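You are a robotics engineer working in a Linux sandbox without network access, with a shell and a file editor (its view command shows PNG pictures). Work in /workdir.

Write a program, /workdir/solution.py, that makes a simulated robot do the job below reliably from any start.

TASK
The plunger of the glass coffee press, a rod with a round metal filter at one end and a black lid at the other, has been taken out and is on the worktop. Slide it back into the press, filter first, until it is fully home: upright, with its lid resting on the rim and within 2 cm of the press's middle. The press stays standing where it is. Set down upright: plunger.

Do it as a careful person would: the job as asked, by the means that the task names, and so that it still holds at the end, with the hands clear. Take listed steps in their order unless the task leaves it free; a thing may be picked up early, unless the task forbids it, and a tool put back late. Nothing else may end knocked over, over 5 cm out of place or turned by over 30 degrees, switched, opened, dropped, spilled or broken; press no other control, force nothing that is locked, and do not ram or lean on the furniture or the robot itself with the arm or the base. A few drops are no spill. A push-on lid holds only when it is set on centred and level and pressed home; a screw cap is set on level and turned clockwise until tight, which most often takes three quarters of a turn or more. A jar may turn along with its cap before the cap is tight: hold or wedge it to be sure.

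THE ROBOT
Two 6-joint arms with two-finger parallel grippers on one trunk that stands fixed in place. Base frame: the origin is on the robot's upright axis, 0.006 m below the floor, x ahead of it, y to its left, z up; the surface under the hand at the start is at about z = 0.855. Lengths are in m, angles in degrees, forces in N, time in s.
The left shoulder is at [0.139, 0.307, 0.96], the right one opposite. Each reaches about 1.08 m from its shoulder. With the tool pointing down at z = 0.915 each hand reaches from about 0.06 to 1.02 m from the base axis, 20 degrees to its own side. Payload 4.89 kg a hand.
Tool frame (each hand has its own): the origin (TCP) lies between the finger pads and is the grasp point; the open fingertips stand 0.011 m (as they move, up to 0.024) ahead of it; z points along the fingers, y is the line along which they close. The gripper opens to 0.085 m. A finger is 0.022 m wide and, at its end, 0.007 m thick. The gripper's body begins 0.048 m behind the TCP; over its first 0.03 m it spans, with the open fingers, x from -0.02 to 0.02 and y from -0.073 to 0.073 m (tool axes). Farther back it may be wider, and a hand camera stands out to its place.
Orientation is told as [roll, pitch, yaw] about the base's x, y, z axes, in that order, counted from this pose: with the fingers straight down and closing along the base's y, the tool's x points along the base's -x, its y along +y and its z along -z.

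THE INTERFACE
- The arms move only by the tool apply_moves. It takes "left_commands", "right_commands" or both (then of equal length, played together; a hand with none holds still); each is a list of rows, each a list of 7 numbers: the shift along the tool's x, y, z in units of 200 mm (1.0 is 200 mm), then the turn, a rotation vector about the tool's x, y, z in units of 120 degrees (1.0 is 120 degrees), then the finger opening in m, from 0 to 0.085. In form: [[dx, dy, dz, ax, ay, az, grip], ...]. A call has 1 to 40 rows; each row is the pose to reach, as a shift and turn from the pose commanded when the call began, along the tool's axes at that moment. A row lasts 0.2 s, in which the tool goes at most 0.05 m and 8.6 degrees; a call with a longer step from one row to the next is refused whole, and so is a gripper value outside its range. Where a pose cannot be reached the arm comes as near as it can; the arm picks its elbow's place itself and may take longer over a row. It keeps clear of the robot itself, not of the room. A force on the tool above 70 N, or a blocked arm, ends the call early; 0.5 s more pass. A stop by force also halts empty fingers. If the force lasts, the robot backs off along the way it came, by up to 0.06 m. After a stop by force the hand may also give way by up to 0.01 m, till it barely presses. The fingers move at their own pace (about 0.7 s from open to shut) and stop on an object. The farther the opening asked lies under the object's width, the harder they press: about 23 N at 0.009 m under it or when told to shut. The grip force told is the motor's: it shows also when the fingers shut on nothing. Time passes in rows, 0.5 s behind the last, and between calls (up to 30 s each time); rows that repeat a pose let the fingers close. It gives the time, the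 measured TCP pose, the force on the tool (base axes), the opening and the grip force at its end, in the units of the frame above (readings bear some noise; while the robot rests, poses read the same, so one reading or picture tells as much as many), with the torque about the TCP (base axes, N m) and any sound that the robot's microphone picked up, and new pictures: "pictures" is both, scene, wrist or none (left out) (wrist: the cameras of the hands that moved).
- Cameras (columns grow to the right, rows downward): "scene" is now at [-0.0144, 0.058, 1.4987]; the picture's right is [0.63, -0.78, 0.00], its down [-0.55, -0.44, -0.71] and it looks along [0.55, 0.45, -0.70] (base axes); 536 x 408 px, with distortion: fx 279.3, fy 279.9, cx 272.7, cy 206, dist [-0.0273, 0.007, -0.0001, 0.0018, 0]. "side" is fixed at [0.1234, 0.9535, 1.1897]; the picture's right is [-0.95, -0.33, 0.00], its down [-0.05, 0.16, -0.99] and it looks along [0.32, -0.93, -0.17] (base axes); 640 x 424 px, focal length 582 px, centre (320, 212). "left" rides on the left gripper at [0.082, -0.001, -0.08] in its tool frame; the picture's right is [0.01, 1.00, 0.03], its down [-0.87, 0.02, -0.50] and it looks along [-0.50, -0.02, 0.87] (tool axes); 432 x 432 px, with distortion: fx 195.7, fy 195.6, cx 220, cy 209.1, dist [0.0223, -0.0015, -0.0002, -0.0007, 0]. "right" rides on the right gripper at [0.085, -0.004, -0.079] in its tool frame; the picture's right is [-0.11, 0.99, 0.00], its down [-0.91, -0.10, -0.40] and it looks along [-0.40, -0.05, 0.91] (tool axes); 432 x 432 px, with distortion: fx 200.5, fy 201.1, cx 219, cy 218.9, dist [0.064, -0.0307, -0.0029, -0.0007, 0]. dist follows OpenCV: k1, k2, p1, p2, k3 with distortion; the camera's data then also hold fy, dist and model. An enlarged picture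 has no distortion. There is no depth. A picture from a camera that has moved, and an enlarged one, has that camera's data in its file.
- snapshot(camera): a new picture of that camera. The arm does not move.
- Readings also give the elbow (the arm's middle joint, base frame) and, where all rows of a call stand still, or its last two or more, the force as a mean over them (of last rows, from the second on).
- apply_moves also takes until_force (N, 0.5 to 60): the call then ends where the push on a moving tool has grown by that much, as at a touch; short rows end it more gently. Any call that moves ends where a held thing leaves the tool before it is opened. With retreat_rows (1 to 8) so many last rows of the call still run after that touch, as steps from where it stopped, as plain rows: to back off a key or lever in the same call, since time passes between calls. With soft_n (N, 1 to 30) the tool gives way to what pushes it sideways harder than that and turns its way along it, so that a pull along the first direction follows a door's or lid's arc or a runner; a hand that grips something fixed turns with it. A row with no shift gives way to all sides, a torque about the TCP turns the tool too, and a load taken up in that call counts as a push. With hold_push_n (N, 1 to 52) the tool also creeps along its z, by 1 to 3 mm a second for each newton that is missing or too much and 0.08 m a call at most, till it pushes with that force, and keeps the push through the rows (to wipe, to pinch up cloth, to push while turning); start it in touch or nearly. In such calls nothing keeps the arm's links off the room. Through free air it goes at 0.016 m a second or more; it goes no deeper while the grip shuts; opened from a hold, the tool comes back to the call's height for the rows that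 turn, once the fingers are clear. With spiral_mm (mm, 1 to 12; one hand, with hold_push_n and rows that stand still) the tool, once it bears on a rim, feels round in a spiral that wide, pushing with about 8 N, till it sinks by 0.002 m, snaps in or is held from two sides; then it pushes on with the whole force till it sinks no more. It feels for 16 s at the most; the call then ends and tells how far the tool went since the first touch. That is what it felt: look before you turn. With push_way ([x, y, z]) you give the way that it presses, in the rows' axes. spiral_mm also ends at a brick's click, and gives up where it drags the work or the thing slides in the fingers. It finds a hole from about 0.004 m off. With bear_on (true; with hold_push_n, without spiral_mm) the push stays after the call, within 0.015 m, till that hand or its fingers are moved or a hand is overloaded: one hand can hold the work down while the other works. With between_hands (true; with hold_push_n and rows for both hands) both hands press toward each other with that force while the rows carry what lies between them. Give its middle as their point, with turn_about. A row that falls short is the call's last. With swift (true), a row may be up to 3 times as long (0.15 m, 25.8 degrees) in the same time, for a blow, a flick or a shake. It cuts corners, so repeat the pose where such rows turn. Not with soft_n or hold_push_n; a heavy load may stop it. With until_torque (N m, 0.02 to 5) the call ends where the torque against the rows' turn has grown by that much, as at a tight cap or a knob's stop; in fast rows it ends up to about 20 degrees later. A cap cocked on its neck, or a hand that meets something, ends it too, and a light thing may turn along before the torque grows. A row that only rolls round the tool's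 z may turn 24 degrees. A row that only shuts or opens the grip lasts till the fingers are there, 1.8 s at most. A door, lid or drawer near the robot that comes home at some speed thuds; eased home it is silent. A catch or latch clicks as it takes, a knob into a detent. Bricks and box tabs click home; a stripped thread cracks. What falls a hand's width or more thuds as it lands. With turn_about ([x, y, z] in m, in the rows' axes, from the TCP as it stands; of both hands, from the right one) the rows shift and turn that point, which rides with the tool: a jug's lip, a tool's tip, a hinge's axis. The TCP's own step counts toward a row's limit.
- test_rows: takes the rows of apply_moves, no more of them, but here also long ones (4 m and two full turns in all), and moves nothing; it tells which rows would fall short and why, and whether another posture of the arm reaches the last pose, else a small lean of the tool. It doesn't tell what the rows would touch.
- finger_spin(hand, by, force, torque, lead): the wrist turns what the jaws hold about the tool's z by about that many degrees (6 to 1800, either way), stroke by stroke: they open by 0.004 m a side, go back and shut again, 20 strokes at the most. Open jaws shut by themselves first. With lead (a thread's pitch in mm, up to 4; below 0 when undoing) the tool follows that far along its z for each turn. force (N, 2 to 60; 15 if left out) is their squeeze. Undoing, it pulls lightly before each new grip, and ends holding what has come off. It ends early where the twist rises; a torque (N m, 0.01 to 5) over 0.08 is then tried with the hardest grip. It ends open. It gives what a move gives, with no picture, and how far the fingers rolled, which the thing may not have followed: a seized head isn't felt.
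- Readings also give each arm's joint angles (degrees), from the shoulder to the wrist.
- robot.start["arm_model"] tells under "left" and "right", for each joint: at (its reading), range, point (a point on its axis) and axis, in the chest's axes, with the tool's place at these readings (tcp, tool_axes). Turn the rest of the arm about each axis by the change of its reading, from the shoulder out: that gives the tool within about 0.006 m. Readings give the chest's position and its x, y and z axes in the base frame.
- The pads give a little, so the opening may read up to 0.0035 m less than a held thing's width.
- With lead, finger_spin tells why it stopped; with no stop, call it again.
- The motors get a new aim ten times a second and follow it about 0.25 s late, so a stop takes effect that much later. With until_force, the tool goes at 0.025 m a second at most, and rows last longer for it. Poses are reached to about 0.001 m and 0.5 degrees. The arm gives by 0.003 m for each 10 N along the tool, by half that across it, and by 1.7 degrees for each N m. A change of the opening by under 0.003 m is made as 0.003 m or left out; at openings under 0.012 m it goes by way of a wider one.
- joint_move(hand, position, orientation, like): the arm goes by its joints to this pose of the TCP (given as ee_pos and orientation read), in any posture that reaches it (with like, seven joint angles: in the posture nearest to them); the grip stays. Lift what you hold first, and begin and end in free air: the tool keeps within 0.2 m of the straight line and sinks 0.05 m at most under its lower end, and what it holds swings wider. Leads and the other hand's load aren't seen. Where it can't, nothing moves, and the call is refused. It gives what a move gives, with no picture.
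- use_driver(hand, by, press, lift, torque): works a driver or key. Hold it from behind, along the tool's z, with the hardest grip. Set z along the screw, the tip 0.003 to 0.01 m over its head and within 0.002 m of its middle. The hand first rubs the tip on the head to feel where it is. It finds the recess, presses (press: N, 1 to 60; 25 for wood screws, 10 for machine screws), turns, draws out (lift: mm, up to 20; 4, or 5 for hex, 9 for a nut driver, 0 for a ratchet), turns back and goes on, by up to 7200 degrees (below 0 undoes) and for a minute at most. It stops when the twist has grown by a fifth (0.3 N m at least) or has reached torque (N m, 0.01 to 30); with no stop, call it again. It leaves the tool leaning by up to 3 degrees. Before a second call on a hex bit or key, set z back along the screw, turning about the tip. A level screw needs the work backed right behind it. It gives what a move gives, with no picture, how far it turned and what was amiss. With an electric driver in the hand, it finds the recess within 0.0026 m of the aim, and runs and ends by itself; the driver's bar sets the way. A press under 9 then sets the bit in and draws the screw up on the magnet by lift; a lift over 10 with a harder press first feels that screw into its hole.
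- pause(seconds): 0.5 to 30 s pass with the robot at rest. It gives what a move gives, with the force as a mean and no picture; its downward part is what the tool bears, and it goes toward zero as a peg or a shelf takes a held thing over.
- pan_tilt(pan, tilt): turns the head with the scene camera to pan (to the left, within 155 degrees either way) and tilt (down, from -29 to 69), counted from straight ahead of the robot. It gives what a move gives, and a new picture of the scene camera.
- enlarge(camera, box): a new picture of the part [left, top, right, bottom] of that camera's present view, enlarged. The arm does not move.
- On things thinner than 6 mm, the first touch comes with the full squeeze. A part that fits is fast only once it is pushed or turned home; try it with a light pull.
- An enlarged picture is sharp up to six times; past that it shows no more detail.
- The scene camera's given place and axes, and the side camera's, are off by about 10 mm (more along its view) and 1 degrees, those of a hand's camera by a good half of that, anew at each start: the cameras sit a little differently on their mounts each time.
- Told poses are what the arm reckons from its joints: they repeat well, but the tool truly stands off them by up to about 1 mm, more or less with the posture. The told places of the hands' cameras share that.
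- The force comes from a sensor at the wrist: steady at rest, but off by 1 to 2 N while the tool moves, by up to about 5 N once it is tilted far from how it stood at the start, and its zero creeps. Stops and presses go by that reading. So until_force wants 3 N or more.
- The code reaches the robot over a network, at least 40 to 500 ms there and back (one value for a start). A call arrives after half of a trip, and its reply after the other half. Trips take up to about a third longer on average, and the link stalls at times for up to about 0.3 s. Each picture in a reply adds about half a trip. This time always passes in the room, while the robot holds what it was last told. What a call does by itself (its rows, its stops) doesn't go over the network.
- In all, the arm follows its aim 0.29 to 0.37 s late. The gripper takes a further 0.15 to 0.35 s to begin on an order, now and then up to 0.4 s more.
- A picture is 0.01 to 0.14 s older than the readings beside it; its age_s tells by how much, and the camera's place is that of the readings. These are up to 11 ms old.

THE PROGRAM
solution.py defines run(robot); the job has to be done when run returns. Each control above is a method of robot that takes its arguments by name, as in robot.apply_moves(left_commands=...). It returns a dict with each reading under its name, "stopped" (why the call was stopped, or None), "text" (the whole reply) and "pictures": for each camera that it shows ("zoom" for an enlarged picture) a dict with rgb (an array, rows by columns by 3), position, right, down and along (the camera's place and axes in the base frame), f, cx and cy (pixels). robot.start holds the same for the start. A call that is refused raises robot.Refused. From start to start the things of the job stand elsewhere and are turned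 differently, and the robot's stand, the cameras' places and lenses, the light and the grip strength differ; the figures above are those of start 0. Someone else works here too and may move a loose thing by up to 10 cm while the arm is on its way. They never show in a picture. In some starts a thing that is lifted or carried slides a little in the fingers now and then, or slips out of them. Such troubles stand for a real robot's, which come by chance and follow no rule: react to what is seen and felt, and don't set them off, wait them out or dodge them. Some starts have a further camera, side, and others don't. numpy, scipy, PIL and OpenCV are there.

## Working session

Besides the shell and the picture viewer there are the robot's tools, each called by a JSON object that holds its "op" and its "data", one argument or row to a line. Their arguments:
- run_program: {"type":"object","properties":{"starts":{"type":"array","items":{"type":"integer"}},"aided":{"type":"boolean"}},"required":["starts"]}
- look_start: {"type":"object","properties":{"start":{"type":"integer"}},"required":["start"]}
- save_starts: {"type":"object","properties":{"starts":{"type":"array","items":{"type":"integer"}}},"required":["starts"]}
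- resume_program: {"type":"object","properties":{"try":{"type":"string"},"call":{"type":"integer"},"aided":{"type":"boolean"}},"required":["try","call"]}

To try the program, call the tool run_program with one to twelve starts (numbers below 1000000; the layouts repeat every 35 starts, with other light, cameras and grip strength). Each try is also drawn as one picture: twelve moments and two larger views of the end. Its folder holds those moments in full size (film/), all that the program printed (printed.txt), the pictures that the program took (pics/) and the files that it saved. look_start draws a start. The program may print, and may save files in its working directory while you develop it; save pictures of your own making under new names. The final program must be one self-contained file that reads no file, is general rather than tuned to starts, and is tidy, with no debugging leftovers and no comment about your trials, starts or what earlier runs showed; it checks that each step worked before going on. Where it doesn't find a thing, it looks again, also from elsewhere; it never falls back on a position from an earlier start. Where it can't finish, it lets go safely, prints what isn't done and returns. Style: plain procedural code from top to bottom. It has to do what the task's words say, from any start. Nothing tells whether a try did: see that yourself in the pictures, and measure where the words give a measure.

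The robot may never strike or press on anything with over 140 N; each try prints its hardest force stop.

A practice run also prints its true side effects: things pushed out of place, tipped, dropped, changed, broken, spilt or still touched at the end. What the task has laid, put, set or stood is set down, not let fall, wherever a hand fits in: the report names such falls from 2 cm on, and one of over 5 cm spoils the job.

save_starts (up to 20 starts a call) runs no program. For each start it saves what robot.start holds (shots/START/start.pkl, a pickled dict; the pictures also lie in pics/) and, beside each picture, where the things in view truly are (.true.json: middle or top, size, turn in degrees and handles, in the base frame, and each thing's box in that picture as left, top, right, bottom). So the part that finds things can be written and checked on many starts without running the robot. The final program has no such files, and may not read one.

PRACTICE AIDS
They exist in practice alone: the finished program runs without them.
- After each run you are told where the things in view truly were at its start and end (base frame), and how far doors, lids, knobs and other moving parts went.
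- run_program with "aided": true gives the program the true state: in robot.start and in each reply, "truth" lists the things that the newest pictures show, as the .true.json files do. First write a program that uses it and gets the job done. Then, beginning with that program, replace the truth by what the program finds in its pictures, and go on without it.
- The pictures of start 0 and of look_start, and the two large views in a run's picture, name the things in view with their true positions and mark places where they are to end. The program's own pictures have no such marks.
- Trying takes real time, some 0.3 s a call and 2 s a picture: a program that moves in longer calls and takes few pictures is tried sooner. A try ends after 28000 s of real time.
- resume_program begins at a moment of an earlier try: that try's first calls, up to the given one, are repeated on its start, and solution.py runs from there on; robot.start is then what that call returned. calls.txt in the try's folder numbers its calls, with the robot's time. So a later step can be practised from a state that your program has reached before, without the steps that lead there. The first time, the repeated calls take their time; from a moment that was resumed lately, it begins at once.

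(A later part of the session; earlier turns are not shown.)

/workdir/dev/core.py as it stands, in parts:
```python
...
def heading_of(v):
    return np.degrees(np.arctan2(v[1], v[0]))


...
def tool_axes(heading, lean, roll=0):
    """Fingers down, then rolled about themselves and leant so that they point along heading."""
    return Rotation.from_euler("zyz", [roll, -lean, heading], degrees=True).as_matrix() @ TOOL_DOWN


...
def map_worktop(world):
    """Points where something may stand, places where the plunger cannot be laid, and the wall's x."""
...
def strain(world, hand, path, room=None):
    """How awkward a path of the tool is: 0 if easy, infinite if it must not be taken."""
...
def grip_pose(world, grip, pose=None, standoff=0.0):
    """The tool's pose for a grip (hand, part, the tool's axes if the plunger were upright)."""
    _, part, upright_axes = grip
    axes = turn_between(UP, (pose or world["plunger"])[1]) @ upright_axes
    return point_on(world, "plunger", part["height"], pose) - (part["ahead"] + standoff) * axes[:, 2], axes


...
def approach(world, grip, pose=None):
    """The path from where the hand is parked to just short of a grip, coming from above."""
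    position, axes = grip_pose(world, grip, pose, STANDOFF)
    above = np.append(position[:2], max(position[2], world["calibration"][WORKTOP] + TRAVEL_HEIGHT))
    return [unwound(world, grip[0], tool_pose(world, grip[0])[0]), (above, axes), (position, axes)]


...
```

```bash
cd /workdir && sed -n 520,980p solution.py
```

```text
    for name in CAMERAS:
        _, camera, image = take_picture(world, name, (0, 0), picture_size(world, name))
        empty |= lookup(bare_worktop(world, camera, image), project(camera, grid)) > 0
    empty = np.logical_or.accumulate(empty, axis=2)
    free = empty[:, :, 2]  # what seems lower than this is a shadow
    behind_front_edge = np.logical_or.accumulate(free, axis=0)
    return {"clutter": cKDTree(grid[~empty & (behind_front_edge & ~free)[..., None]]),
            "off limits": cKDTree(grid[~free, 0, :2]),
            "wall": grid[free & (abs(grid[:, :, 0, 1] - shaft[4, 1]) < 0.25), 0, 0].max(initial=0)}


# ---------------------------------------------------------------- moving the arms

def tool_pose(world, hand):
    reading = world["reading"]
    axes = Rotation.from_euler("xyz", reading[hand + "_orientation"], degrees=True).as_matrix() @ TOOL_DOWN
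    return np.array(reading[hand + "_ee_pos"], float), axes


def arm_chain(world, hand, angles):
    """The points of the joints and of the TCP, the joints' axes and the tool's axes at these angles."""
    model = world["robot"].start["arm_model"][hand]
    axes, shift = np.transpose(world["reading"]["chest axes"]), np.array(world["reading"]["chest position"])
    points, hinges = [], []
    for point, hinge, angle in zip(np.array(model["point"]), np.array(model["axis"]), angles - model["at"]):
        points.append(shift + axes @ point)
        hinges.append(axes @ hinge)
        axes = axes @ turn(hinge * np.radians(angle))
        shift = points[-1] - axes @ point
    return np.array(points + [shift + axes @ model["tcp"]]), np.array(hinges), axes @ np.transpose(model["tool_axes"])


def link_points(points):
    return np.vstack([np.linspace(a, b, 5) for a, b in zip(points[2:], points[3:])])


def crowding(world, room, bulk):
    """How near these points of an arm come to the room: over 1 if close to clutter, infinite at the wall."""
    high = bulk[:, 2] > world["calibration"][WORKTOP] + LEDGE_HEIGHT
    if (bulk[:, 0] + LEDGE_DEPTH * high).max() > room["wall"] - 0.06:
        return np.inf
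    return 4 * (1 - room["clutter"].query(bulk, distance_upper_bound=0.1)[0].min() / 0.1)


def strain(world, hand, path, room=None):
    """How awkward a path of the tool is: 0 if easy, infinite if it must not be taken."""
    other = HANDS[hand == "left"]
    other_arm = link_points(arm_chain(world, other, np.array(world["reading"][other + "_joint angles"]))[0])
    angles, worst = np.array(world["reading"][hand + "_joint angles"], float), 0
    limits = np.array(world["robot"].start["arm_model"][hand]["range"])
    swing_limit = min(SHOULDER_SWING, angles[0] - 1)
    for position, axes in steps_along([tool_pose(world, hand)] + path, 0.04):
        for _ in range(3):
            points, hinges, now = arm_chain(world, hand, angles)
            jacobian = np.hstack([np.cross(hinges, points[-1] - points[:-1]), 0.3 * hinges]).T
            error = np.append(position - points[-1], 0.3 * rotvec_of(axes @ now.T))
            angles += np.degrees(np.linalg.solve(jacobian.T @ jacobian + 1e-5 * np.eye(7), jacobian.T @ error))
        leeway = np.minimum(angles - limits[:, 0], limits[:, 1] - angles)[limits[:, 1] > limits[:, 0]].min()
        mobility = np.linalg.svd(jacobian, compute_uv=False)[-1]
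        gap = np.linalg.norm(link_points(points)[:, None] - other_arm, axis=2).min()
        if np.linalg.norm(error) > 0.002 or angles[0] < swing_limit or leeway < 4 or mobility < 0.03 or gap < 0.14:
            return np.inf
        worst = max(worst, 1 - leeway / 20, 1 - mobility / 0.11, 1 - gap / 0.2)
        if room:
            camera, wrist = position + axes @ world["cameras"][hand]["eye"], position - WRIST_LENGTH * axes[:, 2]
            worst = max(worst, crowding(world, room, np.vstack([link_points(points)[:-1], camera, wrist])))
    return worst


def loosen(world, name):
    """A camera that has moved is off its told place in a slightly new way."""
    world["covariance"][MOUNT[name], MOUNT[name]] += np.diag([0.0003] * 3 + [0.0006] * 3) ** 2


def commands(world, hand, poses):
    """The tool's poses as the argument that apply_moves and test_rows take."""
    p0, axes0 = tool_pose(world, hand)
    rows = [[*(axes0.T @ (p - p0) / 0.2), *(np.degrees(rotvec_of(axes0.T @ axes)) / 120), world["opening"][hand]]
            for p, axes in poses]
    return {hand + "_commands": np.array(rows).tolist()}


def in_reach(world, hand, path):
    """Whether the robot, which also knows its own body, finds that the tool can follow this path."""
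    try:
        return "fall short" not in world["robot"].test_rows(**commands(world, hand, path))["text"]
    except world["robot"].Refused:
        return False


def play(world, hand, poses, **options):
    """Play one row for each pose; a held plunger goes along. Gives why the call stopped, or None."""
    p0, axes0 = tool_pose(world, hand)
    reply = world["robot"].apply_moves(**commands(world, hand, poses), **options)
    world["reading"].update(reply)
    if world["holder"] == hand:
        p1, axes1 = tool_pose(world, hand)
        foot, axis = world["plunger"]
        world["plunger"] = p1 + axes1 @ axes0.T @ (foot - p0), axes1 @ axes0.T @ axis
        if reply[hand + "_grip_width"] < 0.7 * world["held by"]["width"][0]:
            world["holder"], world["plunger"] = None, fallen_pose(world)
            raise Setback("the plunger slipped out of the fingers")
    return reply["stopped"]


def move(world, hand, path, step=0.035, touch=None):
    """Take the tool along a path. With touch (N), stop at a contact and tell whether there was one."""
    poses = steps_along([tool_pose(world, hand)] + path, step)
    options = {"until_force": touch} if touch else {}
    loosen(world, hand)
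    for first in range(0, len(poses), 40):
        stopped = play(world, hand, poses[first:first + 40], **options)
        if stopped and touch:
            return True
        if stopped:
            raise Setback(f"the {hand} hand was {stopped}")
    if np.linalg.norm(tool_pose(world, hand)[0] - path[-1][0]) > 0.01:
        raise Setback(f"the {hand} hand fell short of its aim")
    return False


def set_fingers(world, hand, opening):
    world["opening"][hand] = opening
    play(world, hand, [tool_pose(world, hand)] * 2)


def raised(world, hand, pose):
    """This pose of the tool at travel height at least. Fingers that point back turn down, to spare reach."""
    (position, axes), height = pose, world["calibration"][WORKTOP] + TRAVEL_HEIGHT
    if position[2] > height:
        return pose
    if axes[:2, 2] @ from_shoulder(world, hand, position)[:2] < 0:
        axes = turn_between(axes[:, 2], -UP) @ axes
    return np.append(position[:2], height), axes


def park(world, hand, y, target):
    """Take a hand high up, as near to this y as it safely goes, with its camera towards the target."""
    clear = raised(world, hand, tool_pose(world, hand))
    sideways = np.array([0, -0.1 if hand == "left" else 0.1, 0])
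    for inward in np.arange(0, 0.35, 0.05):
        for x in np.clip(target[0] - 0.12, [0.38, 0.5], 0.55):
            post = np.array([x, y - np.sign(y) * inward, world["calibration"][WORKTOP] + WATCH_HEIGHT])
            for via in ([], [(post, clear[1])], [unwound(world, hand, post)]):
                path = [clear, *via, (post, tool_axes(heading_of(target - post + sideways), 30))]
                if strain(world, hand, path) < np.inf and in_reach(world, hand, path):
                    move(world, hand, path)
                    return
    move(world, hand, [clear])


def watch(world, spots):
    """Park the hands on either side of these spots, with all cameras looking at them."""
    middle = np.mean(spots, 0)
    sides = [("left", max(spot[1] for spot in spots) + 0.26), ("right", min(spot[1] for spot in spots) - 0.26)]
    if sides[0][1] < tool_pose(world, "left")[0][1]:
        sides.reverse()
    for hand, y in sides:
        park(world, hand, np.clip(y, -0.45, 0.45), middle)
    gaze = unit(middle + 0.15 * UP - world["cameras"]["scene"]["eye"])
    reply = world["robot"].pan_tilt(pan=float(heading_of(gaze)), tilt=float(min(tilt_of(gaze) - 90, 68)))
    world["cameras"]["scene"] = told_camera(reply["pictures"]["scene"])
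    loosen(world, "scene")


def from_shoulder(world, hand, point):
    return point - world["robot"].start["arm_model"][hand]["point"][0] - world["reading"]["chest position"]


def unwound(world, hand, position):
    """The pose at this position with the fingers down and the wrist in the middle of its range."""
    return position, tool_axes(heading_of(from_shoulder(world, hand, position)), 0)


# ---------------------------------------------------------------- handling the plunger

def grip_pose(world, grip, pose=None, standoff=0.0):
    """The tool's pose for a grip (hand, part, the tool's axes if the plunger were upright)."""
    _, part, upright_axes = grip
    axes = turn_between(UP, (pose or world["plunger"])[1]) @ upright_axes
    return point_on(world, "plunger", part["height"], pose) - (part["ahead"] + standoff) * axes[:, 2], axes


def tool_path(tool, route):
    """The tool's poses that take the plunger from the first pose of a route through the others."""
    (position, axes), (foot, axis) = tool, route[0]
    swings = [turn_between(axis, pose[1]) for pose in route[1:]]
    return [(pose[0] + swing @ (position - foot), swing @ axes) for pose, swing in zip(route[1:], swings)]


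def approach(world, grip, pose=None):
    """The path from where the hand is parked to just short of a grip, coming from above."""
    position, axes = grip_pose(world, grip, pose, STANDOFF)
    above = np.append(position[:2], max(position[2], world["calibration"][WORKTOP] + TRAVEL_HEIGHT))
    return [unwound(world, grip[0], tool_pose(world, grip[0])[0]), (above, axes), (position, axes)]


def best_grip(world, choices, route, room=None, limit=np.inf):
    """Of the choices (dislike, grip), the grip that costs least for a route of the plunger, or None."""
    best = None
    for dislike, grip in sorted(choices, key=lambda choice: choice[0]):
        dislike += 0.4 * sum(other[:2] == grip[:2] and np.allclose(other[2], grip[2], atol=0.2)
                             for other in world["failed grips"])
        if dislike < limit:
            hand, tool = grip[0], grip_pose(world, grip, route[0])
            path = approach(world, grip, route[0]) + [tool] + tool_path(tool, route)
            path += [(path[-1][0] + RELEASE_LIFT * UP, path[-1][1]), raised(world, hand, path[-1])]
            cost = dislike + strain(world, hand, path, room)
            if cost < limit and in_reach(world, hand, path):
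                limit, best = cost, grip
    return best


def still_there(world, grip, aim, slack):
    """Whether the plunger is where the hand aims. One that lies may be hidden by the hand."""
    seen = measure(world, "plunger") or tilt_of(world["plunger"][1]) > TOPPLED
    return seen and np.linalg.norm(grip_pose(world, grip)[0] - aim) < slack


def take(world, grip):
    """Close the fingers on the plunger, checking on the way that it has not been moved."""
    if not grip:
        raise Setback("neither hand can take the plunger where it has to go")
    hand, part, _ = grip
    world["opening"][hand], world["held by"] = part["opening"], part
    world["failed grips"].append(grip)  # until it holds
    aim, path = grip_pose(world, grip)[0], approach(world, grip)
    move(world, hand, path[:-1])
    if move(world, hand, path[-1:], step=0.005, touch=TOUCH):
        raise Setback("something is in the hand's way")
    if not still_there(world, grip, aim, 0.02):
        raise Setback("the plunger is no longer where it was")
    move(world, hand, [grip_pose(world, grip, standoff=0.045), grip_pose(world, grip)], step=0.004, touch=TOUCH)
    if still_there(world, grip, tool_pose(world, hand)[0], 0.005):
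        set_fingers(world, hand, 0)
        if part["width"][0] < world["reading"][hand + "_grip_width"] < part["width"][1]:
            world["holder"], world["failed grips"] = hand, []
            return
    let_go(world, hand)
    raise Setback("the fingers missed the plunger")


def let_go(world, hand):
    world["holder"] = None
    set_fingers(world, hand, world["held by"]["opening"])
    position, axes = tool_pose(world, hand)
    move(world, hand, [(position + RELEASE_LIFT * UP, axes)], step=0.015)


def carrying(world, route):
    """The tool's path that takes the held plunger through these poses."""
    return tool_path(tool_pose(world, world["holder"]), [world["plunger"], *route])


def shift_held(world, offset, step, touch=None):
    position, axes = tool_pose(world, world["holder"])
    return move(world, world["holder"], [(position + offset, axes)], step, touch)


def resting(world, spot, axis):
    """The plunger's pose with this axis and with its filter touching the worktop at this spot."""
    radius = FILTER_RADIUS * world["calibration"][SCALE["plunger"]][0]
    return np.append(spot[:2], world["calibration"][WORKTOP] + radius * np.linalg.norm(axis[:2])), axis


def set_down(world, axis):
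    """Line the held plunger up with this axis, lower it till something bears it, and let go."""
    if measure(world, "plunger") and not in_press(world):
        move(world, world["holder"], carrying(world, [(world["plunger"][0], axis)]), step=0.005)
    height = (world["plunger"][0] - resting(world, *world["plunger"])[0])[2]
    if not (height > 0.035 and shift_held(world, (0.03 - height) * UP, 0.005, TOUCH)):
        if not shift_held(world, -0.05 * UP, 0.0015, TOUCH):
            raise Setback("nothing bears the plunger")
    let_go(world, world["holder"])


def raising(world, pose):
    """The choices of grip, and the route, to raise a lying plunger with its filter just off the worktop."""
    foot, axis = pose
    heading, route = heading_of(axis), [pose]
    for share in np.linspace(0, 1, 7):
        low, leaning = resting(world, foot + 0.07 * share * axis, direction(heading, tilt_of(axis) * (1 - share)))
        route.append((low + 0.008 * UP, leaning))
    choices = [(abs(lean - 62) / 100 + roll / 600 + abs(aside) / 150,
                (hand, KNOB, tool_axes(heading + aside, lean, roll)))
               for hand in HANDS for lean in (48, 62, 76) for roll in (0, 180) for aside in (0, -30, 30)]
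    return choices, route


def lay_in_the_open(world, room):
    """Lift a lying plunger by its rod and lay it where there is room to stand it up, if that can be done."""
    foot, axis = world["plunger"]
    heading, high = heading_of(axis), (CLUTTER_HEIGHT + 0.02) * UP
    poses = [resting(world, np.array([x, y]), direction(heading + swing, 87))
             for x in np.arange(0.2, 0.9, 0.05) for y in np.arange(-0.5, 0.5, 0.05) for swing in range(-120, 121, 30)]
    poses.sort(key=lambda pose: 0.1 * np.linalg.norm(pose[0] - foot)
               - room["off limits"].query(np.linspace(pose[0], pose[0] + 0.22 * pose[1], 6)[:, :2])[0].min())
    choices = [((lean - 87 + abs(aside)) / 40, (hand, ROD, tool_axes(heading + aside, lean, roll)))
               for hand in HANDS for lean, roll in ((87, 0), (87, 180), (112, 180)) for aside in (0, -30, 30)]
    for goal in poses[:40]:
        route = [(foot, axis), (np.append(foot[:2], goal[0][2]) + high, axis), (goal[0] + high, goal[1]), goal]
        grip = best_grip(world, choices, route, room)
        if grip and best_grip(world, *raising(world, goal), room, limit=0.8):
            take(world, grip)
            world["spot"] = world["plunger"]
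            move(world, world["holder"], carrying(world, route[1:3]), step=0.015)
            set_down(world, goal[1])
            survey(world)
            return


def stand_up(world):
    """Raise a lying plunger by its knob and set it down upright."""
    room = map_worktop(world)
    roomy = best_grip(world, *raising(world, world["plunger"]), room, limit=1)
    if not roomy and tilt_of(world["plunger"][1]) > 65:
        lay_in_the_open(world, room)
    choices, route = raising(world, world["plunger"])
    take(world, best_grip(world, choices, route, room))
    world["spot"] = route[-1]
    move(world, world["holder"], carrying(world, route[1:]), step=0.012)
    set_down(world, UP)


def pick_up(world):
    """Take the standing plunger and lift it higher than the rim or, if it is in the press, straighten it."""
    foot, axis = world["plunger"]
    over = point_on(world, "press", RIM_HEIGHT) + CARRY_GAP * UP
    if in_press(world):
        over[2] = foot[2] + 0.015
    lifted = np.append(foot[:2], over[2])
    choices = []
    for hand in HANDS:
        out = from_shoulder(world, hand, (foot + over) / 2)
        stretch = abs(np.linalg.norm(out) - 0.55)
        choices += [(stretch + lean / 100 + abs(aside) / 200, (hand, KNOB, tool_axes(heading_of(out) + aside, lean)))
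                    for lean in (25, 35, 45, 55) for aside in (0, -30, 30)]
    take(world, best_grip(world, choices, [(foot, axis), (lifted, axis), (over, UP), world["press"]]))
    if np.linalg.norm(lifted - over) > 2 * LID_RADIUS:
        world["spot"] = foot, UP
    shift_held(world, lifted - foot, 0.015)
    if in_press(world):
        move(world, world["holder"], carrying(world, [(over, UP)]), step=0.004)


def measure_both(world):
    """While the plunger is held: measure the press, wherever it is now, and the plunger in the hand."""
    if not (measure(world, "press") or search(world, "press")):
        raise Setback("the press is out of sight")
    if not any(measure(world, "plunger") for _ in range(2)):
        raise Setback("the plunger cannot be made out in the hand")


def enter_press(world):
    """Bring the filter over the mouth of the press, upright and centred, and lower it into the glass."""
    misses = 0
    for _ in range(12):
        rim, offset = point_on(world, "press", RIM_HEIGHT), from_rim(world, 0)
        gap = CARRY_GAP if np.linalg.norm(offset[:2]) > 0.01 else 0.02
        path = carrying(world, [(rim + np.append(offset[:2], gap), world["plunger"][1]), (rim + gap * UP, UP)])
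        if strain(world, world["holder"], path) == np.inf:
            raise Setback("the press is out of reach with this grip")
        move(world, world["holder"], path, step=0.02)
        measure_both(world)
        offset = from_rim(world, 0)
        if np.linalg.norm(offset[:2]) > 0.003 or tilt_of(world["plunger"][1]) > 1.5:
            continue
        aside = 0.002 * direction(120 * misses, 90) if misses > 1 else 0
        shift_held(world, 0.008 * UP - offset + aside, 0.004, TOUCH)
        caught = shift_held(world, -0.025 * UP, 0.002, TOUCH)
        if not caught and measure(world, "plunger") and in_press(world) and tilt_of(world["plunger"][1]) < 4:
            return
        misses += 1
    raise Setback("the filter does not go into the press")


def push_home(world):
    """Slide the plunger down, centre its lid and lower that onto the rim."""
    gap = from_rim(world, PLUG_HEIGHT)[2]
    if gap > 0.025:
        shift_held(world, 0.02 * UP - from_rim(world, PLUG_HEIGHT), 0.005, 2 * TOUCH)
    measure_both(world)
    for force in (TOUCH, TOUCH, 2 * TOUCH, 3 * TOUCH, 5 * TOUCH):
        if not in_press(world):
            raise Setback("the filter is not in the press")
        offset = from_rim(world, PLUG_HEIGHT)
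        shift_held(world, np.append(-offset[:2], max(0.006 - offset[2], 0)), 0.003)
        touched = shift_held(world, -(from_rim(world, FLANGE_HEIGHT)[2] + 0.008) * UP, 0.0015, force)
        measure_both(world)
        if touched and is_home(world):
            return
    raise Setback("the lid does not go down onto the rim")


def put_back(world):
    """Free the hand safely: leave the plunger in the press, or set it down where it was taken from."""
    foot, axis = world["plunger"] if in_press(world) else world.pop("spot", world["plunger"])
    if np.linalg.norm((foot - world["plunger"][0])[:2]) > 0.01:
        shift_held(world, max(CARRY_GAP - from_rim(world, 0)[2], 0) * UP, 0.015)
        above = np.append(foot[:2], world["plunger"][0][2])
        move(world, world["holder"], carrying(world, [(above, axis)]), step=0.02)
    set_down(world, axis)


# ---------------------------------------------------------------- the job

def new_world(robot):
    spread = [0.012] * 3 + [0.02] * 3 + ([0.006] * 3 + [0.012] * 3) * 2 + [0.006] * 4 + [0.05]
    covariance = np.diag(spread) ** 2
    covariance[18:22, 18:22] += 0.05 ** 2  # the two things are large or small together
    world = {"robot": robot, "reading": dict(robot.start), "opening": dict.fromkeys(HANDS, 0.085),
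             "holder": None, "failed grips": [],
             "calibration": np.array([0.0] * 18 + [1.0] * 4 + [0.86]), "covariance": covariance,
             "cameras": {name: told_camera(robot.start["pictures"][name]) for name in CAMERAS}}
    for hand in HANDS:
        position, axes = tool_pose(world, hand)
        camera = world["cameras"][hand]
        camera.update(eye=axes.T @ (camera["eye"] - position), axes=axes.T @ camera["axes"])
    return world


def survey(world):
    """Get the hands free and clear, and see where both things are."""
    if world["holder"]:
        put_back(world)
    for kind in ("press", "plunger"):
        if kind not in world:
            locate(world, kind)
    watch(world, [world["press"][0], world["plunger"][0]])
    locate(world, "press")
    locate(world, "plunger")


def insert(world):
    pick_up(world)
    if not in_press(world):
        enter_press(world)
    push_home(world)
    let_go(world, world["holder"])


def run(robot):
    world, setbacks = new_world(robot), []
    for attempt in range(TRIES + 2):  # the last rounds only clear up and check
        try:
            survey(world)
            if is_home(world):
                print("Done: the plunger is home, with its lid on the rim of the press.")
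                return
            if attempt >= TRIES:
                break
            if tilt_of(world["plunger"][1]) > TOPPLED:
                stand_up(world)
            else:
                insert(world)
        except (Setback, robot.Refused) as setback:
            print(f"Setback: {setback}.")
            setbacks.append(str(setback))
            if not world["holder"] and sum("nowhere" in text for text in setbacks) > 1:
                break
    print("Not done: the plunger has not been seen fully home in the press.")
```

```bash
cd /workdir && cat dev/wrap.py; ls dev; cat runs/025_start5029/printed.txt
```

```text
# ======== development logging
import pickle as _pk, time as _tm, traceback as _tb
_T={};_L=[];_PIC=[];_S=[]
def _log(*a): _L.append(' '.join(str(x) for x in a))
def _truth(kind):
    c=_T.get('plunger' if kind=='plunger' else 'coffee press')
    if not c: return None
    if kind=='plunger':
        a=unit(np.array(c['handles'][0])-c['centre']) if c['tilt']>0 else UP
        return np.array(c['centre'])-a*c['size'][2]/2,a
    y=np.radians(c['yaw']);p=np.array(c['centre'])-(c['size'][0]-c['size'][1])/2*np.array([np.cos(y),np.sin(y),0])*0.93;p[2]=c['foot_top_z'][0];return p,UP
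class _Rb:
    def __init__(s,r): s.r=r;s.start=r.start;s.Refused=r.Refused;s.note(r.start)
    def note(s,x):
        for t in x.get('truth',[]): _T[t['name']]=t
        return x
    def __getattr__(s,n):
        def f(**k):
            x=s.note(getattr(s.r,n)(**k))
            if n=='enlarge': _PIC.append(x['pictures']['zoom'])
            if n=='apply_moves':
                h='left' if 'left_commands' in k else 'right'
                _log('   mv',x['time'],h,len(k[h+'_commands']),x[h+'_ee_pos'],x[h+'_orientation'],'F',x[h+'_wrist_force'],'w',x[h+'_grip_width'],x[h+'_grasp_force'],(x['stopped'] or '')[:80],x.get('heard',''),[k for k in x if 'leant' in k])
            return x
        return f
def _wrap():
    g=globals();s0=sight;r0=reconcile
    def s1(world,name,kind,guess):
        n=len(_PIC);t=_tm.process_time();r=s0(world,name,kind,guess)
        _S.append('%s:%s'%(name[0],'%.2f'%r['share'] if r else 'X' if len(_PIC)>n else '-'))
        if len(_PIC)>n: _PIC[-1]=dict(pic=_PIC[-1],name=name,kind=kind,guess=guess,truth=_truth(kind),got=r and (r['share'],r['pose']),world={k:(v.copy() if hasattr(v,'copy') else v) for k,v in world.items() if k!='robot' and k!='reading'},reading={k:v for k,v in world['reading'].items() if k!='pictures'})
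        return r
    def r1(world,kind,ss):
        r=r0(world,kind,ss);t=_truth(kind);e=''
        if r:
            e='at %s tilt %.1f'%(world[kind][0].round(4),tilt_of(world[kind][1]))
            if t: e+=' ERR foot %s top %s'%(((world[kind][0]-t[0])*1000).round(1),((point_on(world,kind,0.18)-point_on(world,kind,0.18,t))*1000).round(1))
        _log(' see',len(_PIC),kind,' '.join(_S),len(ss),'ok' if r else 'REJECT',e,world['calibration'][18:].round(3));_S.clear();return r
    g['sight']=s1;g['reconcile']=r1
    for n in('search','watch','stand_up','lay_in_the_open','pick_up','enter_press','push_home','let_go','put_back','set_down'):
        def mk(n,f):
            def h(world,*a,**k):
                _log('>',n,*[x for x in a if isinstance(x,str)])
                try: return f(world,*a,**k)
                except Setback as e: _log('SETBACK',n,e);raise
            return h
        g[n]=mk(n,g[n])
_run=run
def run(robot):
    _wrap();t=_tm.process_time()
    try:
        rb=_Rb(robot)
        if '_pre' in globals(): _pre(rb)
        _run(rb)
    except BaseException: _log(_tb.format_exc());raise
    finally:
        _log('cpu',_tm.process_time()-t)
        open('dev.txt','w').write('\n'.join(_L)+'\n');_pk.dump(_PIC,open('pics.pkl','wb'))
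F.pkl
aided.py
calib.py
calib2.py
collect.py
core.py
core_v1.py
core_v2.py
core_v3.py
core_v4.py
core_v5.py
ed.py
ends.py
hm.py
mkpre.py
pre.py
pre2.py
rem.py
show.py
sumr.py
t.py
tkin.py
tlie.py
tsearch.py
tsh.py
vis0.py
wrap.py
Setback: the plunger slipped out of the fingers.
Setback: neither hand can take the plunger where it has to go.
Setback: neither hand can take the plunger where it has to go.
Setback: neither hand can take the plunger where it has to go.
Setback: neither hand can take the plunger where it has to go.
Setback: neither hand can take the plunger where it has to go.
Setback: neither hand can take the plunger where it has to go.
Setback: neither hand can take the plunger where it has to go.
Not done: the plunger has not been seen fully home in the press.
```

```bash
cd /workdir && python - <<'E'
from PIL import Image
d='runs/025_start5029/pics/'
fs=['067','068','069','070','071','072']
W=Image.new('RGB',(3*520,2*480))
for i,f in enumerate(fs):
    im=Image.open(d+f+'_zoom.png').convert('RGB');print(f,im.size);im.thumbnail((520,480));W.paste(im.point(lambda v:255*(v/255)**0.7),(520*(i%3),480*(i//3)))
W.save('pics/a.png')
E
```

```text
067 (536, 408)
068 (432, 432)
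069 (432, 432)
070 (536, 408)
071 (432, 432)
072 (432, 432)
```

View /workdir/pics/a.png

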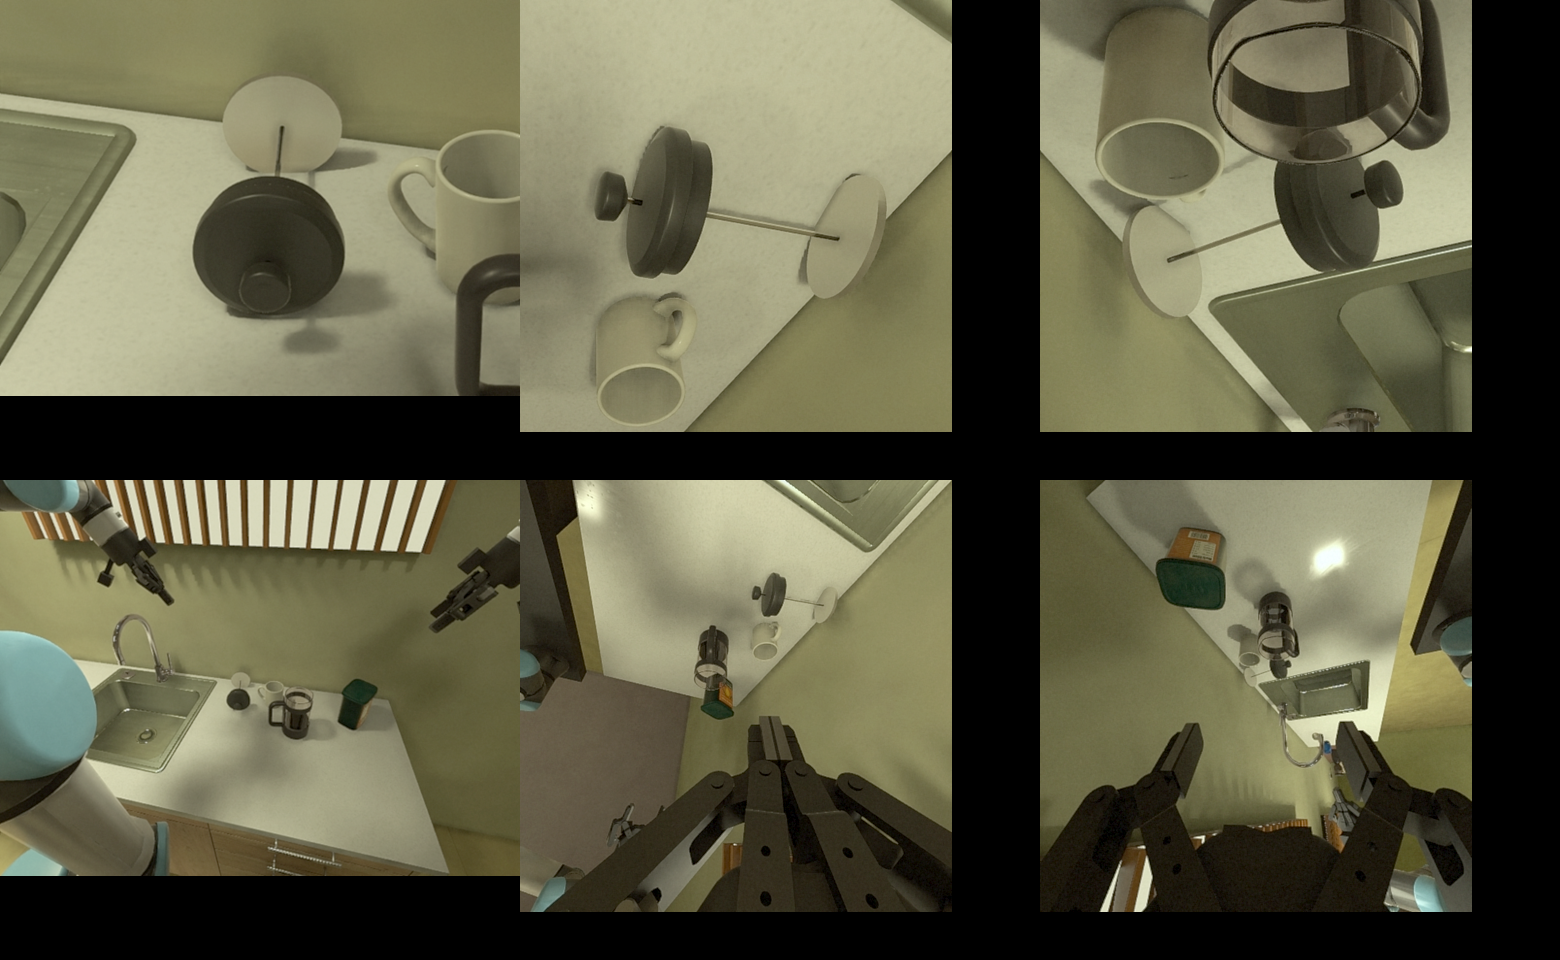

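```bash
cd /workdir/dev && cat > dump.py <<'E'

def _dump_su(world):
    room=map_worktop(world)
    w={k:v for k,v in world.items() if k!='robot'}
    w['reading']={k:v for k,v in w['reading'].items() if k!='pictures'}
    _pk.dump((w,room,{k:v for k,v in world['robot'].start.items()}),open('world.pkl','wb'))
    raise SystemExit
_run0=_run
def _run(rb):
    globals()['stand_up']=_dump_su
    try: _run0(rb)
    except SystemExit: pass
E
cat core.py wrap.py dump.py > ../solution.py; cat tlie.py | head -40; cat pre.py | head -70; cat mkpre.py
```

```text
"""offline: toppled plungers in real scenes; what does the planner do?"""
import pickle,sys,time,numpy as np,core as C
from multiprocessing import Pool
class Stop(Exception): pass
def tk(world,grip): raise Stop(grip)
C.take=tk
def do(s):
    d=pickle.load(open(f'/workdir/runs/013_start{s}/views.pkl','rb'))
    class R:
        start=d['start']
        def test_rows(**k): return {'text':''}
        def enlarge(camera,box): return {'pictures':{'zoom':d['pics'][camera]}}
    ob={(t['name'],tuple(t['centre'])):t for t in d['truth'] if t.get('centre') and t.get('size') and t['centre'][2]>0.85 and t['name']!='plunger' and 'cap' not in t['name'] and 'lid' not in t['name']}.values()
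    out=[];tm=0
    for hd in range(-180,180,30):
        w=dict(d['world'],robot=R);w['failed grips']=[];w['plunger']=C.resting(w,w['plunger'][0],C.direction(hd,86.6));f,a=w['plunger']
        gap=min(np.linalg.norm((f+h*a-t['centre'])[:2])-min(t['size'][:2])/2-r for t in ob for h,r in((0.14,0.03),(0.18,0.012)))
        if gap<0: out.append('  --  ');continue
        t0=time.process_time()
        try: C.stand_up(w)
        except Stop as e:
            g=e.args[0]
            if not g: out.append(' NONE ')
            else:
                p,ax=C.grip_pose(w,g);sp=[(p+ax@np.array(o),r) for o,r in(((0,0,0),.012),((0,.03,0),.012),((0,-.03,0),.012),((0,.045,-.06),.022),((0,-.045,-.06),.022),((0,0,-.11),.04),((0,0,-.17),.045),((0,0,-.24),.06),((.085,0,-.09),.025))]
                cl=min(np.hypot(max(np.linalg.norm((q-t['centre'])[:2])-min(t['size'][:2])/2,0),max(q[2]-t['centre'][2]-t['size'][2]/2-.02,0))-r for t in ob for q,r in sp)
                out.append('%s%s%4d'%('K' if g[1] is C.KNOB else 'R',g[0][0],cl*1000))
        tm=max(tm,time.process_time()-t0)
    return '%2d %s '%(s,f[:2].round(2))+' '.join(out)+' t%.0f'%tm
with Pool(2) as p: print('\n'.join(p.map(do,[1,2,3,8,9,10,18,20,22,27,29,31],1)))

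_DIRS={}
def _pre(rb):
    w=new_world(rb);survey(w);f=w['plunger'][0]
    if tilt_of(w['plunger'][1])<30: _topple(w,f)
    _handover(rb)
def _topple(w,f):
    hd=min(_DIRS.items(),key=lambda kv:np.linalg.norm(np.array(kv[0])-f[:2]))[1]
    route=[w['plunger']]+[(resting(w,f,direction(hd,t))[0]+0.004*UP,direction(hd,t)) for t in (0,12,24,38)]
    ch=[(l/100+r/600,(h,KNOB,tool_axes(hd,l,r))) for h in HANDS for l in (25,35,45,55,65) for r in (0,180)]
    g=best_grip(w,ch,route);take(w,g);move(w,g[0],carrying(w,route[1:]),step=0.012);let_go(w,g[0]);set_fingers(w,g[0],0.085)
    move(w,g[0],[(np.append(f[:2]-[0.05,0],f[2]+0.3),g[2])])
    watch(w,[w['press'][0],f])
def _handover(rb):
    r=rb.apply_moves(left_commands=[[0,0,0,0,0,0,0.085]]*2,right_commands=[[0,0,0,0,0,0,0.085]]*2,pictures='both')
    rb.start=dict(rb.start,**r);_log('> ====')
import sys,json,glob
D={}
for a in sys.argv[1:]:
    s,h=map(int,a.split(':'))
    for f in glob.glob(f'/workdir/shots/{s}/pics/*.true.json'):
        T=json.load(open(f));T=T if isinstance(T,list) else next(v for v in T.values() if isinstance(v,list))
        for t in T:
            if t['name']=='plunger': D[tuple(t['centre'][:2])]=h
open('/workdir/solution.py','w').write(open('core.py').read()+open('pre.py').read().replace('_DIRS={}','_DIRS=%r'%D)+open('wrap.py').read());print(D)
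```

{"op": "resume_program", "data": {
  "try": "025_start5029",
  "call": 56,
  "aided": true
}}

```text
start 5029: the program crashed; ended at 75 s after 0 calls; force stops 0; side effects: none; picture: runs/026_start5029/film.png
truly, at the start (base frame, m): plunger middle [0.537, 0.366, 0.961], turned 81.0 degrees; press top [0.618, 0.052, 0.877], turned 109.0 degrees; coffee press middle [0.61, 0.076, 0.947], turned 109.0 degrees; canister lid middle [0.721, -0.157, 1.004], turned 150.0 degrees; tap spout middle [0.708, 0.671, 1.122], turned to 0.0 degrees (shut 0.0, open 60.0); cocoa canister middle [0.721, -0.157, 0.936], turned 150.0 degrees; mug middle [0.739, 0.165, 0.909], turned 92.0 degrees; top brewing unit drawer middle [0.514, -0.021, 0.75], slid to 0.0 (shut 0.0, open 0.448); tap lever middle [0.783, 0.616, 0.934], turned to 0.0 degrees (shut 0.0, open 40.0)
truly, at the end (base frame, m): plunger middle [0.726, 0.283, 0.909], turned 85.0 degrees; press top [0.62, 0.044, 0.877], turned 111.0 degrees; canister lid middle [0.721, -0.157, 1.004], turned 150.0 degrees; tap spout middle [0.708, 0.671, 1.122], turned to 0.0 degrees (shut 0.0, open 60.0); cocoa canister middle [0.721, -0.157, 0.936], turned 150.0 degrees
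truly, parts that move: tap spout turns from 0 (shut) to 60 (open) degrees: 0 at the start, 0 to 0 on the way, 0 at the end; top brewing unit drawer slides from 0 (shut) to 448 (open) mm: 0 at the start, 0 to 0 on the way, 0 at the end; tap lever turns from 0 (shut) to 40 (open) degrees: 0 at the start, 0 to 0 on the way, 0 at the end
Traceback (most recent call last):
  File "solution.py", line 1035, in run
    _run(rb)
    ~~~~^^^^
  File "solution.py", line 1050, in _run
    try: _run0(rb)
         ~~~~~^^^^
  File "solution.py", line 962, in run
    world, setbacks = new_world(robot), []
                      ~~~~~~~~~^^^^^^^
  File "solution.py", line 933, in new_world
    "cameras": {name: told_camera(robot.start["pictures"][name]) for name in CAMERAS}}
                                  ~~~~~~~~~~~~~~~~~~~~~~~^^^^^^
KeyError: 'left'
```

```bash
cd /workdir/dev && cat > hand.py <<'E'

def _pre(rb):
    r=rb.apply_moves(left_commands=[[0,0,0,0,0,0,0.085]]*2,right_commands=[[0,0,0,0,0,0,0.085]]*2,pictures='both')
    rb.start=dict(rb.start,**r)
    if 'arm_model' not in rb.start: print('no arm model')
E
cat core.py wrap.py dump.py hand.py > ../solution.py
```

```text
(no output)
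```

{"op": "resume_program", "data": {
  "try": "025_start5029",
  "call": 56,
  "aided": true
}}

```text
start 5029: the program ran to its end; ended at 98 s after 26 calls; force stops 0; side effects: none; picture: runs/027_start5029/film.png
truly, at the start (base frame, m): plunger middle [0.537, 0.366, 0.961], turned 81.0 degrees; press top [0.618, 0.052, 0.877], turned 109.0 degrees; coffee press middle [0.61, 0.076, 0.947], turned 109.0 degrees; canister lid middle [0.721, -0.157, 1.004], turned 150.0 degrees; tap spout middle [0.708, 0.671, 1.122], turned to 0.0 degrees (shut 0.0, open 60.0); cocoa canister middle [0.721, -0.157, 0.936], turned 150.0 degrees; mug middle [0.739, 0.165, 0.909], turned 92.0 degrees; top brewing unit drawer middle [0.514, -0.021, 0.75], slid to 0.0 (shut 0.0, open 0.448); tap lever middle [0.783, 0.616, 0.934], turned to 0.0 degrees (shut 0.0, open 40.0)
truly, at the end (base frame, m): plunger middle [0.726, 0.283, 0.909], turned 85.0 degrees; canister lid middle [0.721, -0.157, 1.004], turned 150.0 degrees; tap spout middle [0.708, 0.671, 1.122], turned to 0.0 degrees (shut 0.0, open 60.0); cocoa canister middle [0.721, -0.157, 0.936], turned 150.0 degrees
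truly, parts that move: tap spout turns from 0 (shut) to 60 (open) degrees: 0 at the start, 0 to 0 on the way, 0 at the end; top brewing unit drawer slides from 0 (shut) to 448 (open) mm: 0 at the start, 0 to 0 on the way, 0 at the end; tap lever turns from 0 (shut) to 40 (open) degrees: 0 at the start, 0 to 0 on the way, 0 at the end
```

```bash
cd /workdir && cp dev/core.py solution.py; ls runs/027*; cat runs/027*/dev.txt | cut -c1-200
```

```text
calls.txt
dev.txt
film
film.png
pics
pics.pkl
printed.txt
solution.py
world.pkl
   mv 77.3 left 2 [0.5496, 0.4, 1.335] [0.2, -30.0, -63.2] F [-0.7, 0.6, 0.4] w 0.0851 0.0   []
> search press
 see 4 press s:0.85 l:0.78 r:0.67 3 ok at [0.6202 0.0491 0.8595] tilt 0.0 [1.019 1.019 1.022 1.016 0.859]
> search plunger
 see 11 plunger s:X s:X s:X s:0.68 l:0.86 r:0.92 3 ok at [0.8266 0.3135 0.8951] tilt 86.2 ERR foot [ 8.1  7.4 -8.4] top [ 8.4  6.6 -6.9] [1.023 1.011 1.025 1.016 0.86 ]
> watch
   mv 92.2 left 2 [0.5497, 0.4, 1.3292] [0.1, -30.0, -61.5] F [-0.6, 0.2, 0.5] w 0.0851 0.1   []
   mv 93.5 right 2 [0.55, -0.2106, 1.3299] [0.2, -30.3, 70.5] F [1.0, -2.2, 1.1] w 0.0851 0.1   []
 see 14 press s:0.85 l:0.78 r:0.67 3 ok at [0.6253 0.0497 0.8592] tilt 0.0 [1.024 1.011 1.026 1.016 0.859]
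 see 17 plunger s:0.69 l:0.86 r:0.89 3 ok at [0.8259 0.3139 0.8953] tilt 86.3 ERR foot [ 7.4  7.8 -8.2] top [ 7.7  7.  -6.8] [1.024 1.01  1.025 1.015 0.86 ]
cpu 11.737861707999999
```

```bash
cd /workdir/dev && cat > twall.py <<'E'
import pickle,numpy as np,core as C,time
w,room,start=pickle.load(open('/workdir/runs/027_start5029/world.pkl','rb'))
class R:
    start=start
    def test_rows(**k): return {'text':''}
w['robot']=R
print('wall',room['wall'],w['plunger'],C.heading_of(w['plunger'][1]))
foot,axis=w['plunger'];heading=C.heading_of(axis)
def why(hand,path):
    out=[]
    for i in range(1,len(path)+1):
        a=C.strain(w,hand,path[:i]);b=C.strain(w,hand,path[:i],room);out.append('%.1f/%.1f'%(a,b))
    return ' '.join(out)
for hand in C.HANDS:
  for lean,roll in ((87,0),(87,180),(100,0),(100,180),(112,0),(112,180),(125,180)):
    for aside in (0,-30,30):
        g=(hand,C.ROD,C.tool_axes(heading+aside,lean,roll));t=C.grip_pose(w,g)
        path=C.approach(w,g)+[t,(t[0]+0.27*C.UP,t[1])]
        print(hand,lean,roll,aside,t[0].round(3),t[1][:,2].round(2),t[1][:,0].round(2),why(hand,path))
E
python twall.py
```

```text
wall 0.87 (array([0.82591657, 0.31392009, 0.89532696]), array([-0.96692243, -0.2466071 ,  0.06516092])) -165.69211781053428
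left 87 0 0 [0.753 0.295 0.902] [-0.01 -0.   -1.  ] [ 0.97  0.25 -0.01] 0.0/0.0 0.6/inf 0.6/inf 0.6/inf 0.6/inf
left 87 0 -30 [0.753 0.294 0.902] [-0.13  0.48 -0.87] [ 0.97  0.22 -0.02] 0.0/0.0 inf/inf inf/inf inf/inf inf/inf
left 87 0 30 [0.752 0.296 0.902] [ 0.12 -0.48 -0.87] [ 0.96  0.27 -0.02] 0.0/0.0 inf/inf inf/inf inf/inf inf/inf
left 87 180 0 [0.753 0.295 0.902] [-0.01 -0.   -1.  ] [-0.97 -0.25  0.01] 0.0/0.0 0.2/inf 0.2/inf 0.2/inf 0.2/inf
left 87 180 -30 [0.753 0.294 0.902] [-0.13  0.48 -0.87] [-0.97 -0.22  0.02] 0.0/0.0 inf/inf inf/inf inf/inf inf/inf
left 87 180 30 [0.752 0.296 0.902] [ 0.12 -0.48 -0.87] [-0.96 -0.27  0.02] 0.0/0.0 0.0/0.0 0.0/2.1 0.0/3.6 0.0/inf
left 100 0 0 [0.753 0.295 0.902] [-0.23 -0.06 -0.97] [ 0.94  0.24 -0.24] 0.0/0.0 inf/inf inf/inf inf/inf inf/inf
left 100 0 -30 [0.753 0.294 0.902] [-0.34  0.42 -0.84] [ 0.92  0.32 -0.21] 0.0/0.0 inf/inf inf/inf inf/inf inf/inf
left 100 0 30 [0.753 0.296 0.902] [-0.1  -0.53 -0.84] [ 0.96  0.16 -0.21] 0.0/0.0 inf/inf inf/inf inf/inf inf/inf
left 100 180 0 [0.753 0.295 0.902] [-0.23 -0.06 -0.97] [-0.94 -0.24  0.24] 0.0/0.0 inf/inf inf/inf inf/inf inf/inf
left 100 180 -30 [0.753 0.294 0.902] [-0.34  0.42 -0.84] [-0.92 -0.32  0.21] 0.0/0.0 inf/inf inf/inf inf/inf inf/inf
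left 100 180 30 [0.753 0.296 0.902] [-0.1  -0.53 -0.84] [-0.96 -0.16  0.21] 0.0/0.0 0.3/inf 0.3/inf 0.3/inf 0.3/inf
left 112 0 0 [0.754 0.295 0.902] [-0.42 -0.11 -0.9 ] [ 0.87  0.22 -0.43] 0.0/0.0 inf/inf inf/inf inf/inf inf/inf
left 112 0 -30 [0.754 0.295 0.902] [-0.53  0.34 -0.78] [ 0.83  0.4  -0.38] 0.0/0.0 inf/inf inf/inf inf/inf inf/inf
left 112 0 30 [0.753 0.296 0.902] [-0.3  -0.55 -0.78] [ 0.92  0.04 -0.38] 0.0/0.0 inf/inf inf/inf inf/inf inf/inf
left 112 180 0 [0.754 0.295 0.902] [-0.42 -0.11 -0.9 ] [-0.87 -0.22  0.43] 0.0/0.0 inf/inf inf/inf inf/inf inf/inf
left 112 180 -30 [0.754 0.295 0.902] [-0.53  0.34 -0.78] [-0.83 -0.4   0.38] 0.0/0.0 inf/inf inf/inf inf/inf inf/inf
left 112 180 30 [0.753 0.296 0.902] [-0.3  -0.55 -0.78] [-0.92 -0.04  0.38] 0.0/0.0 inf/inf inf/inf inf/inf inf/inf
left 125 180 0 [0.754 0.296 0.902] [-0.61 -0.15 -0.78] [-0.76 -0.19  0.63] 0.0/0.0 inf/inf inf/inf inf/inf inf/inf
left 125 180 -30 [0.754 0.295 0.902] [-0.7   0.24 -0.67] [-0.69 -0.47  0.55] 0.0/0.0 inf/inf inf/inf inf/inf inf/inf
left 125 180 30 [0.754 0.296 0.902] [-0.5  -0.55 -0.67] [-0.83  0.08  0.55] 0.0/0.0 inf/inf inf/inf inf/inf inf/inf
right 87 0 0 [0.753 0.295 0.902] [-0.01 -0.   -1.  ] [ 0.97  0.25 -0.01] 0.1/0.1 inf/inf inf/inf inf/inf inf/inf
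right 87 0 -30 [0.753 0.294 0.902] [-0.13  0.48 -0.87] [ 0.97  0.22 -0.02] 0.1/0.1 inf/inf inf/inf inf/inf inf/inf
right 87 0 30 [0.752 0.296 0.902] [ 0.12 -0.48 -0.87] [ 0.96  0.27 -0.02] 0.1/0.1 inf/inf inf/inf inf/inf inf/inf
right 87 180 0 [0.753 0.295 0.902] [-0.01 -0.   -1.  ] [-0.97 -0.25  0.01] 0.1/0.1 inf/inf inf/inf inf/inf inf/inf
right 87 180 -30 [0.753 0.294 0.902] [-0.13  0.48 -0.87] [-0.97 -0.22  0.02] 0.1/0.1 inf/inf inf/inf inf/inf inf/inf
right 87 180 30 [0.752 0.296 0.902] [ 0.12 -0.48 -0.87] [-0.96 -0.27  0.02] 0.1/0.1 inf/inf inf/inf inf/inf inf/inf
right 100 0 0 [0.753 0.295 0.902] [-0.23 -0.06 -0.97] [ 0.94  0.24 -0.24] 0.1/0.1 inf/inf inf/inf inf/inf inf/inf
right 100 0 -30 [0.753 0.294 0.902] [-0.34  0.42 -0.84] [ 0.92  0.32 -0.21] 0.1/0.1 inf/inf inf/inf inf/inf inf/inf
right 100 0 30 [0.753 0.296 0.902] [-0.1  -0.53 -0.84] [ 0.96  0.16 -0.21] 0.1/0.1 inf/inf inf/inf inf/inf inf/inf
right 100 180 0 [0.753 0.295 0.902] [-0.23 -0.06 -0.97] [-0.94 -0.24  0.24] 0.1/0.1 inf/inf inf/inf inf/inf inf/inf
right 100 180 -30 [0.753 0.294 0.902] [-0.34  0.42 -0.84] [-0.92 -0.32  0.21] 0.1/0.1 inf/inf inf/inf inf/inf inf/inf
right 100 180 30 [0.753 0.296 0.902] [-0.1  -0.53 -0.84] [-0.96 -0.16  0.21] 0.1/0.1 inf/inf inf/inf inf/inf inf/inf
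right 112 0 0 [0.754 0.295 0.902] [-0.42 -0.11 -0.9 ] [ 0.87  0.22 -0.43] 0.1/0.1 inf/inf inf/inf inf/inf inf/inf
right 112 0 -30 [0.754 0.295 0.902] [-0.53  0.34 -0.78] [ 0.83  0.4  -0.38] 0.1/0.1 inf/inf inf/inf inf/inf inf/inf
right 112 0 30 [0.753 0.296 0.902] [-0.3  -0.55 -0.78] [ 0.92  0.04 -0.38] 0.1/0.1 inf/inf inf/inf inf/inf inf/inf
right 112 180 0 [0.754 0.295 0.902] [-0.42 -0.11 -0.9 ] [-0.87 -0.22  0.43] 0.1/0.1 inf/inf inf/inf inf/inf inf/inf
right 112 180 -30 [0.754 0.295 0.902] [-0.53  0.34 -0.78] [-0.83 -0.4   0.38] 0.1/0.1 inf/inf inf/inf inf/inf inf/inf
right 112 180 30 [0.753 0.296 0.902] [-0.3  -0.55 -0.78] [-0.92 -0.04  0.38] 0.1/0.1 inf/inf inf/inf inf/inf inf/inf
right 125 180 0 [0.754 0.296 0.902] [-0.61 -0.15 -0.78] [-0.76 -0.19  0.63] 0.1/0.1 inf/inf inf/inf inf/inf inf/inf
right 125 180 -30 [0.754 0.295 0.902] [-0.7   0.24 -0.67] [-0.69 -0.47  0.55] 0.1/0.1 inf/inf inf/inf inf/inf inf/inf
right 125 180 30 [0.754 0.296 0.902] [-0.5  -0.55 -0.67] [-0.83  0.08  0.55] 0.1/0.1 inf/inf inf/inf inf/inf inf/inf
```

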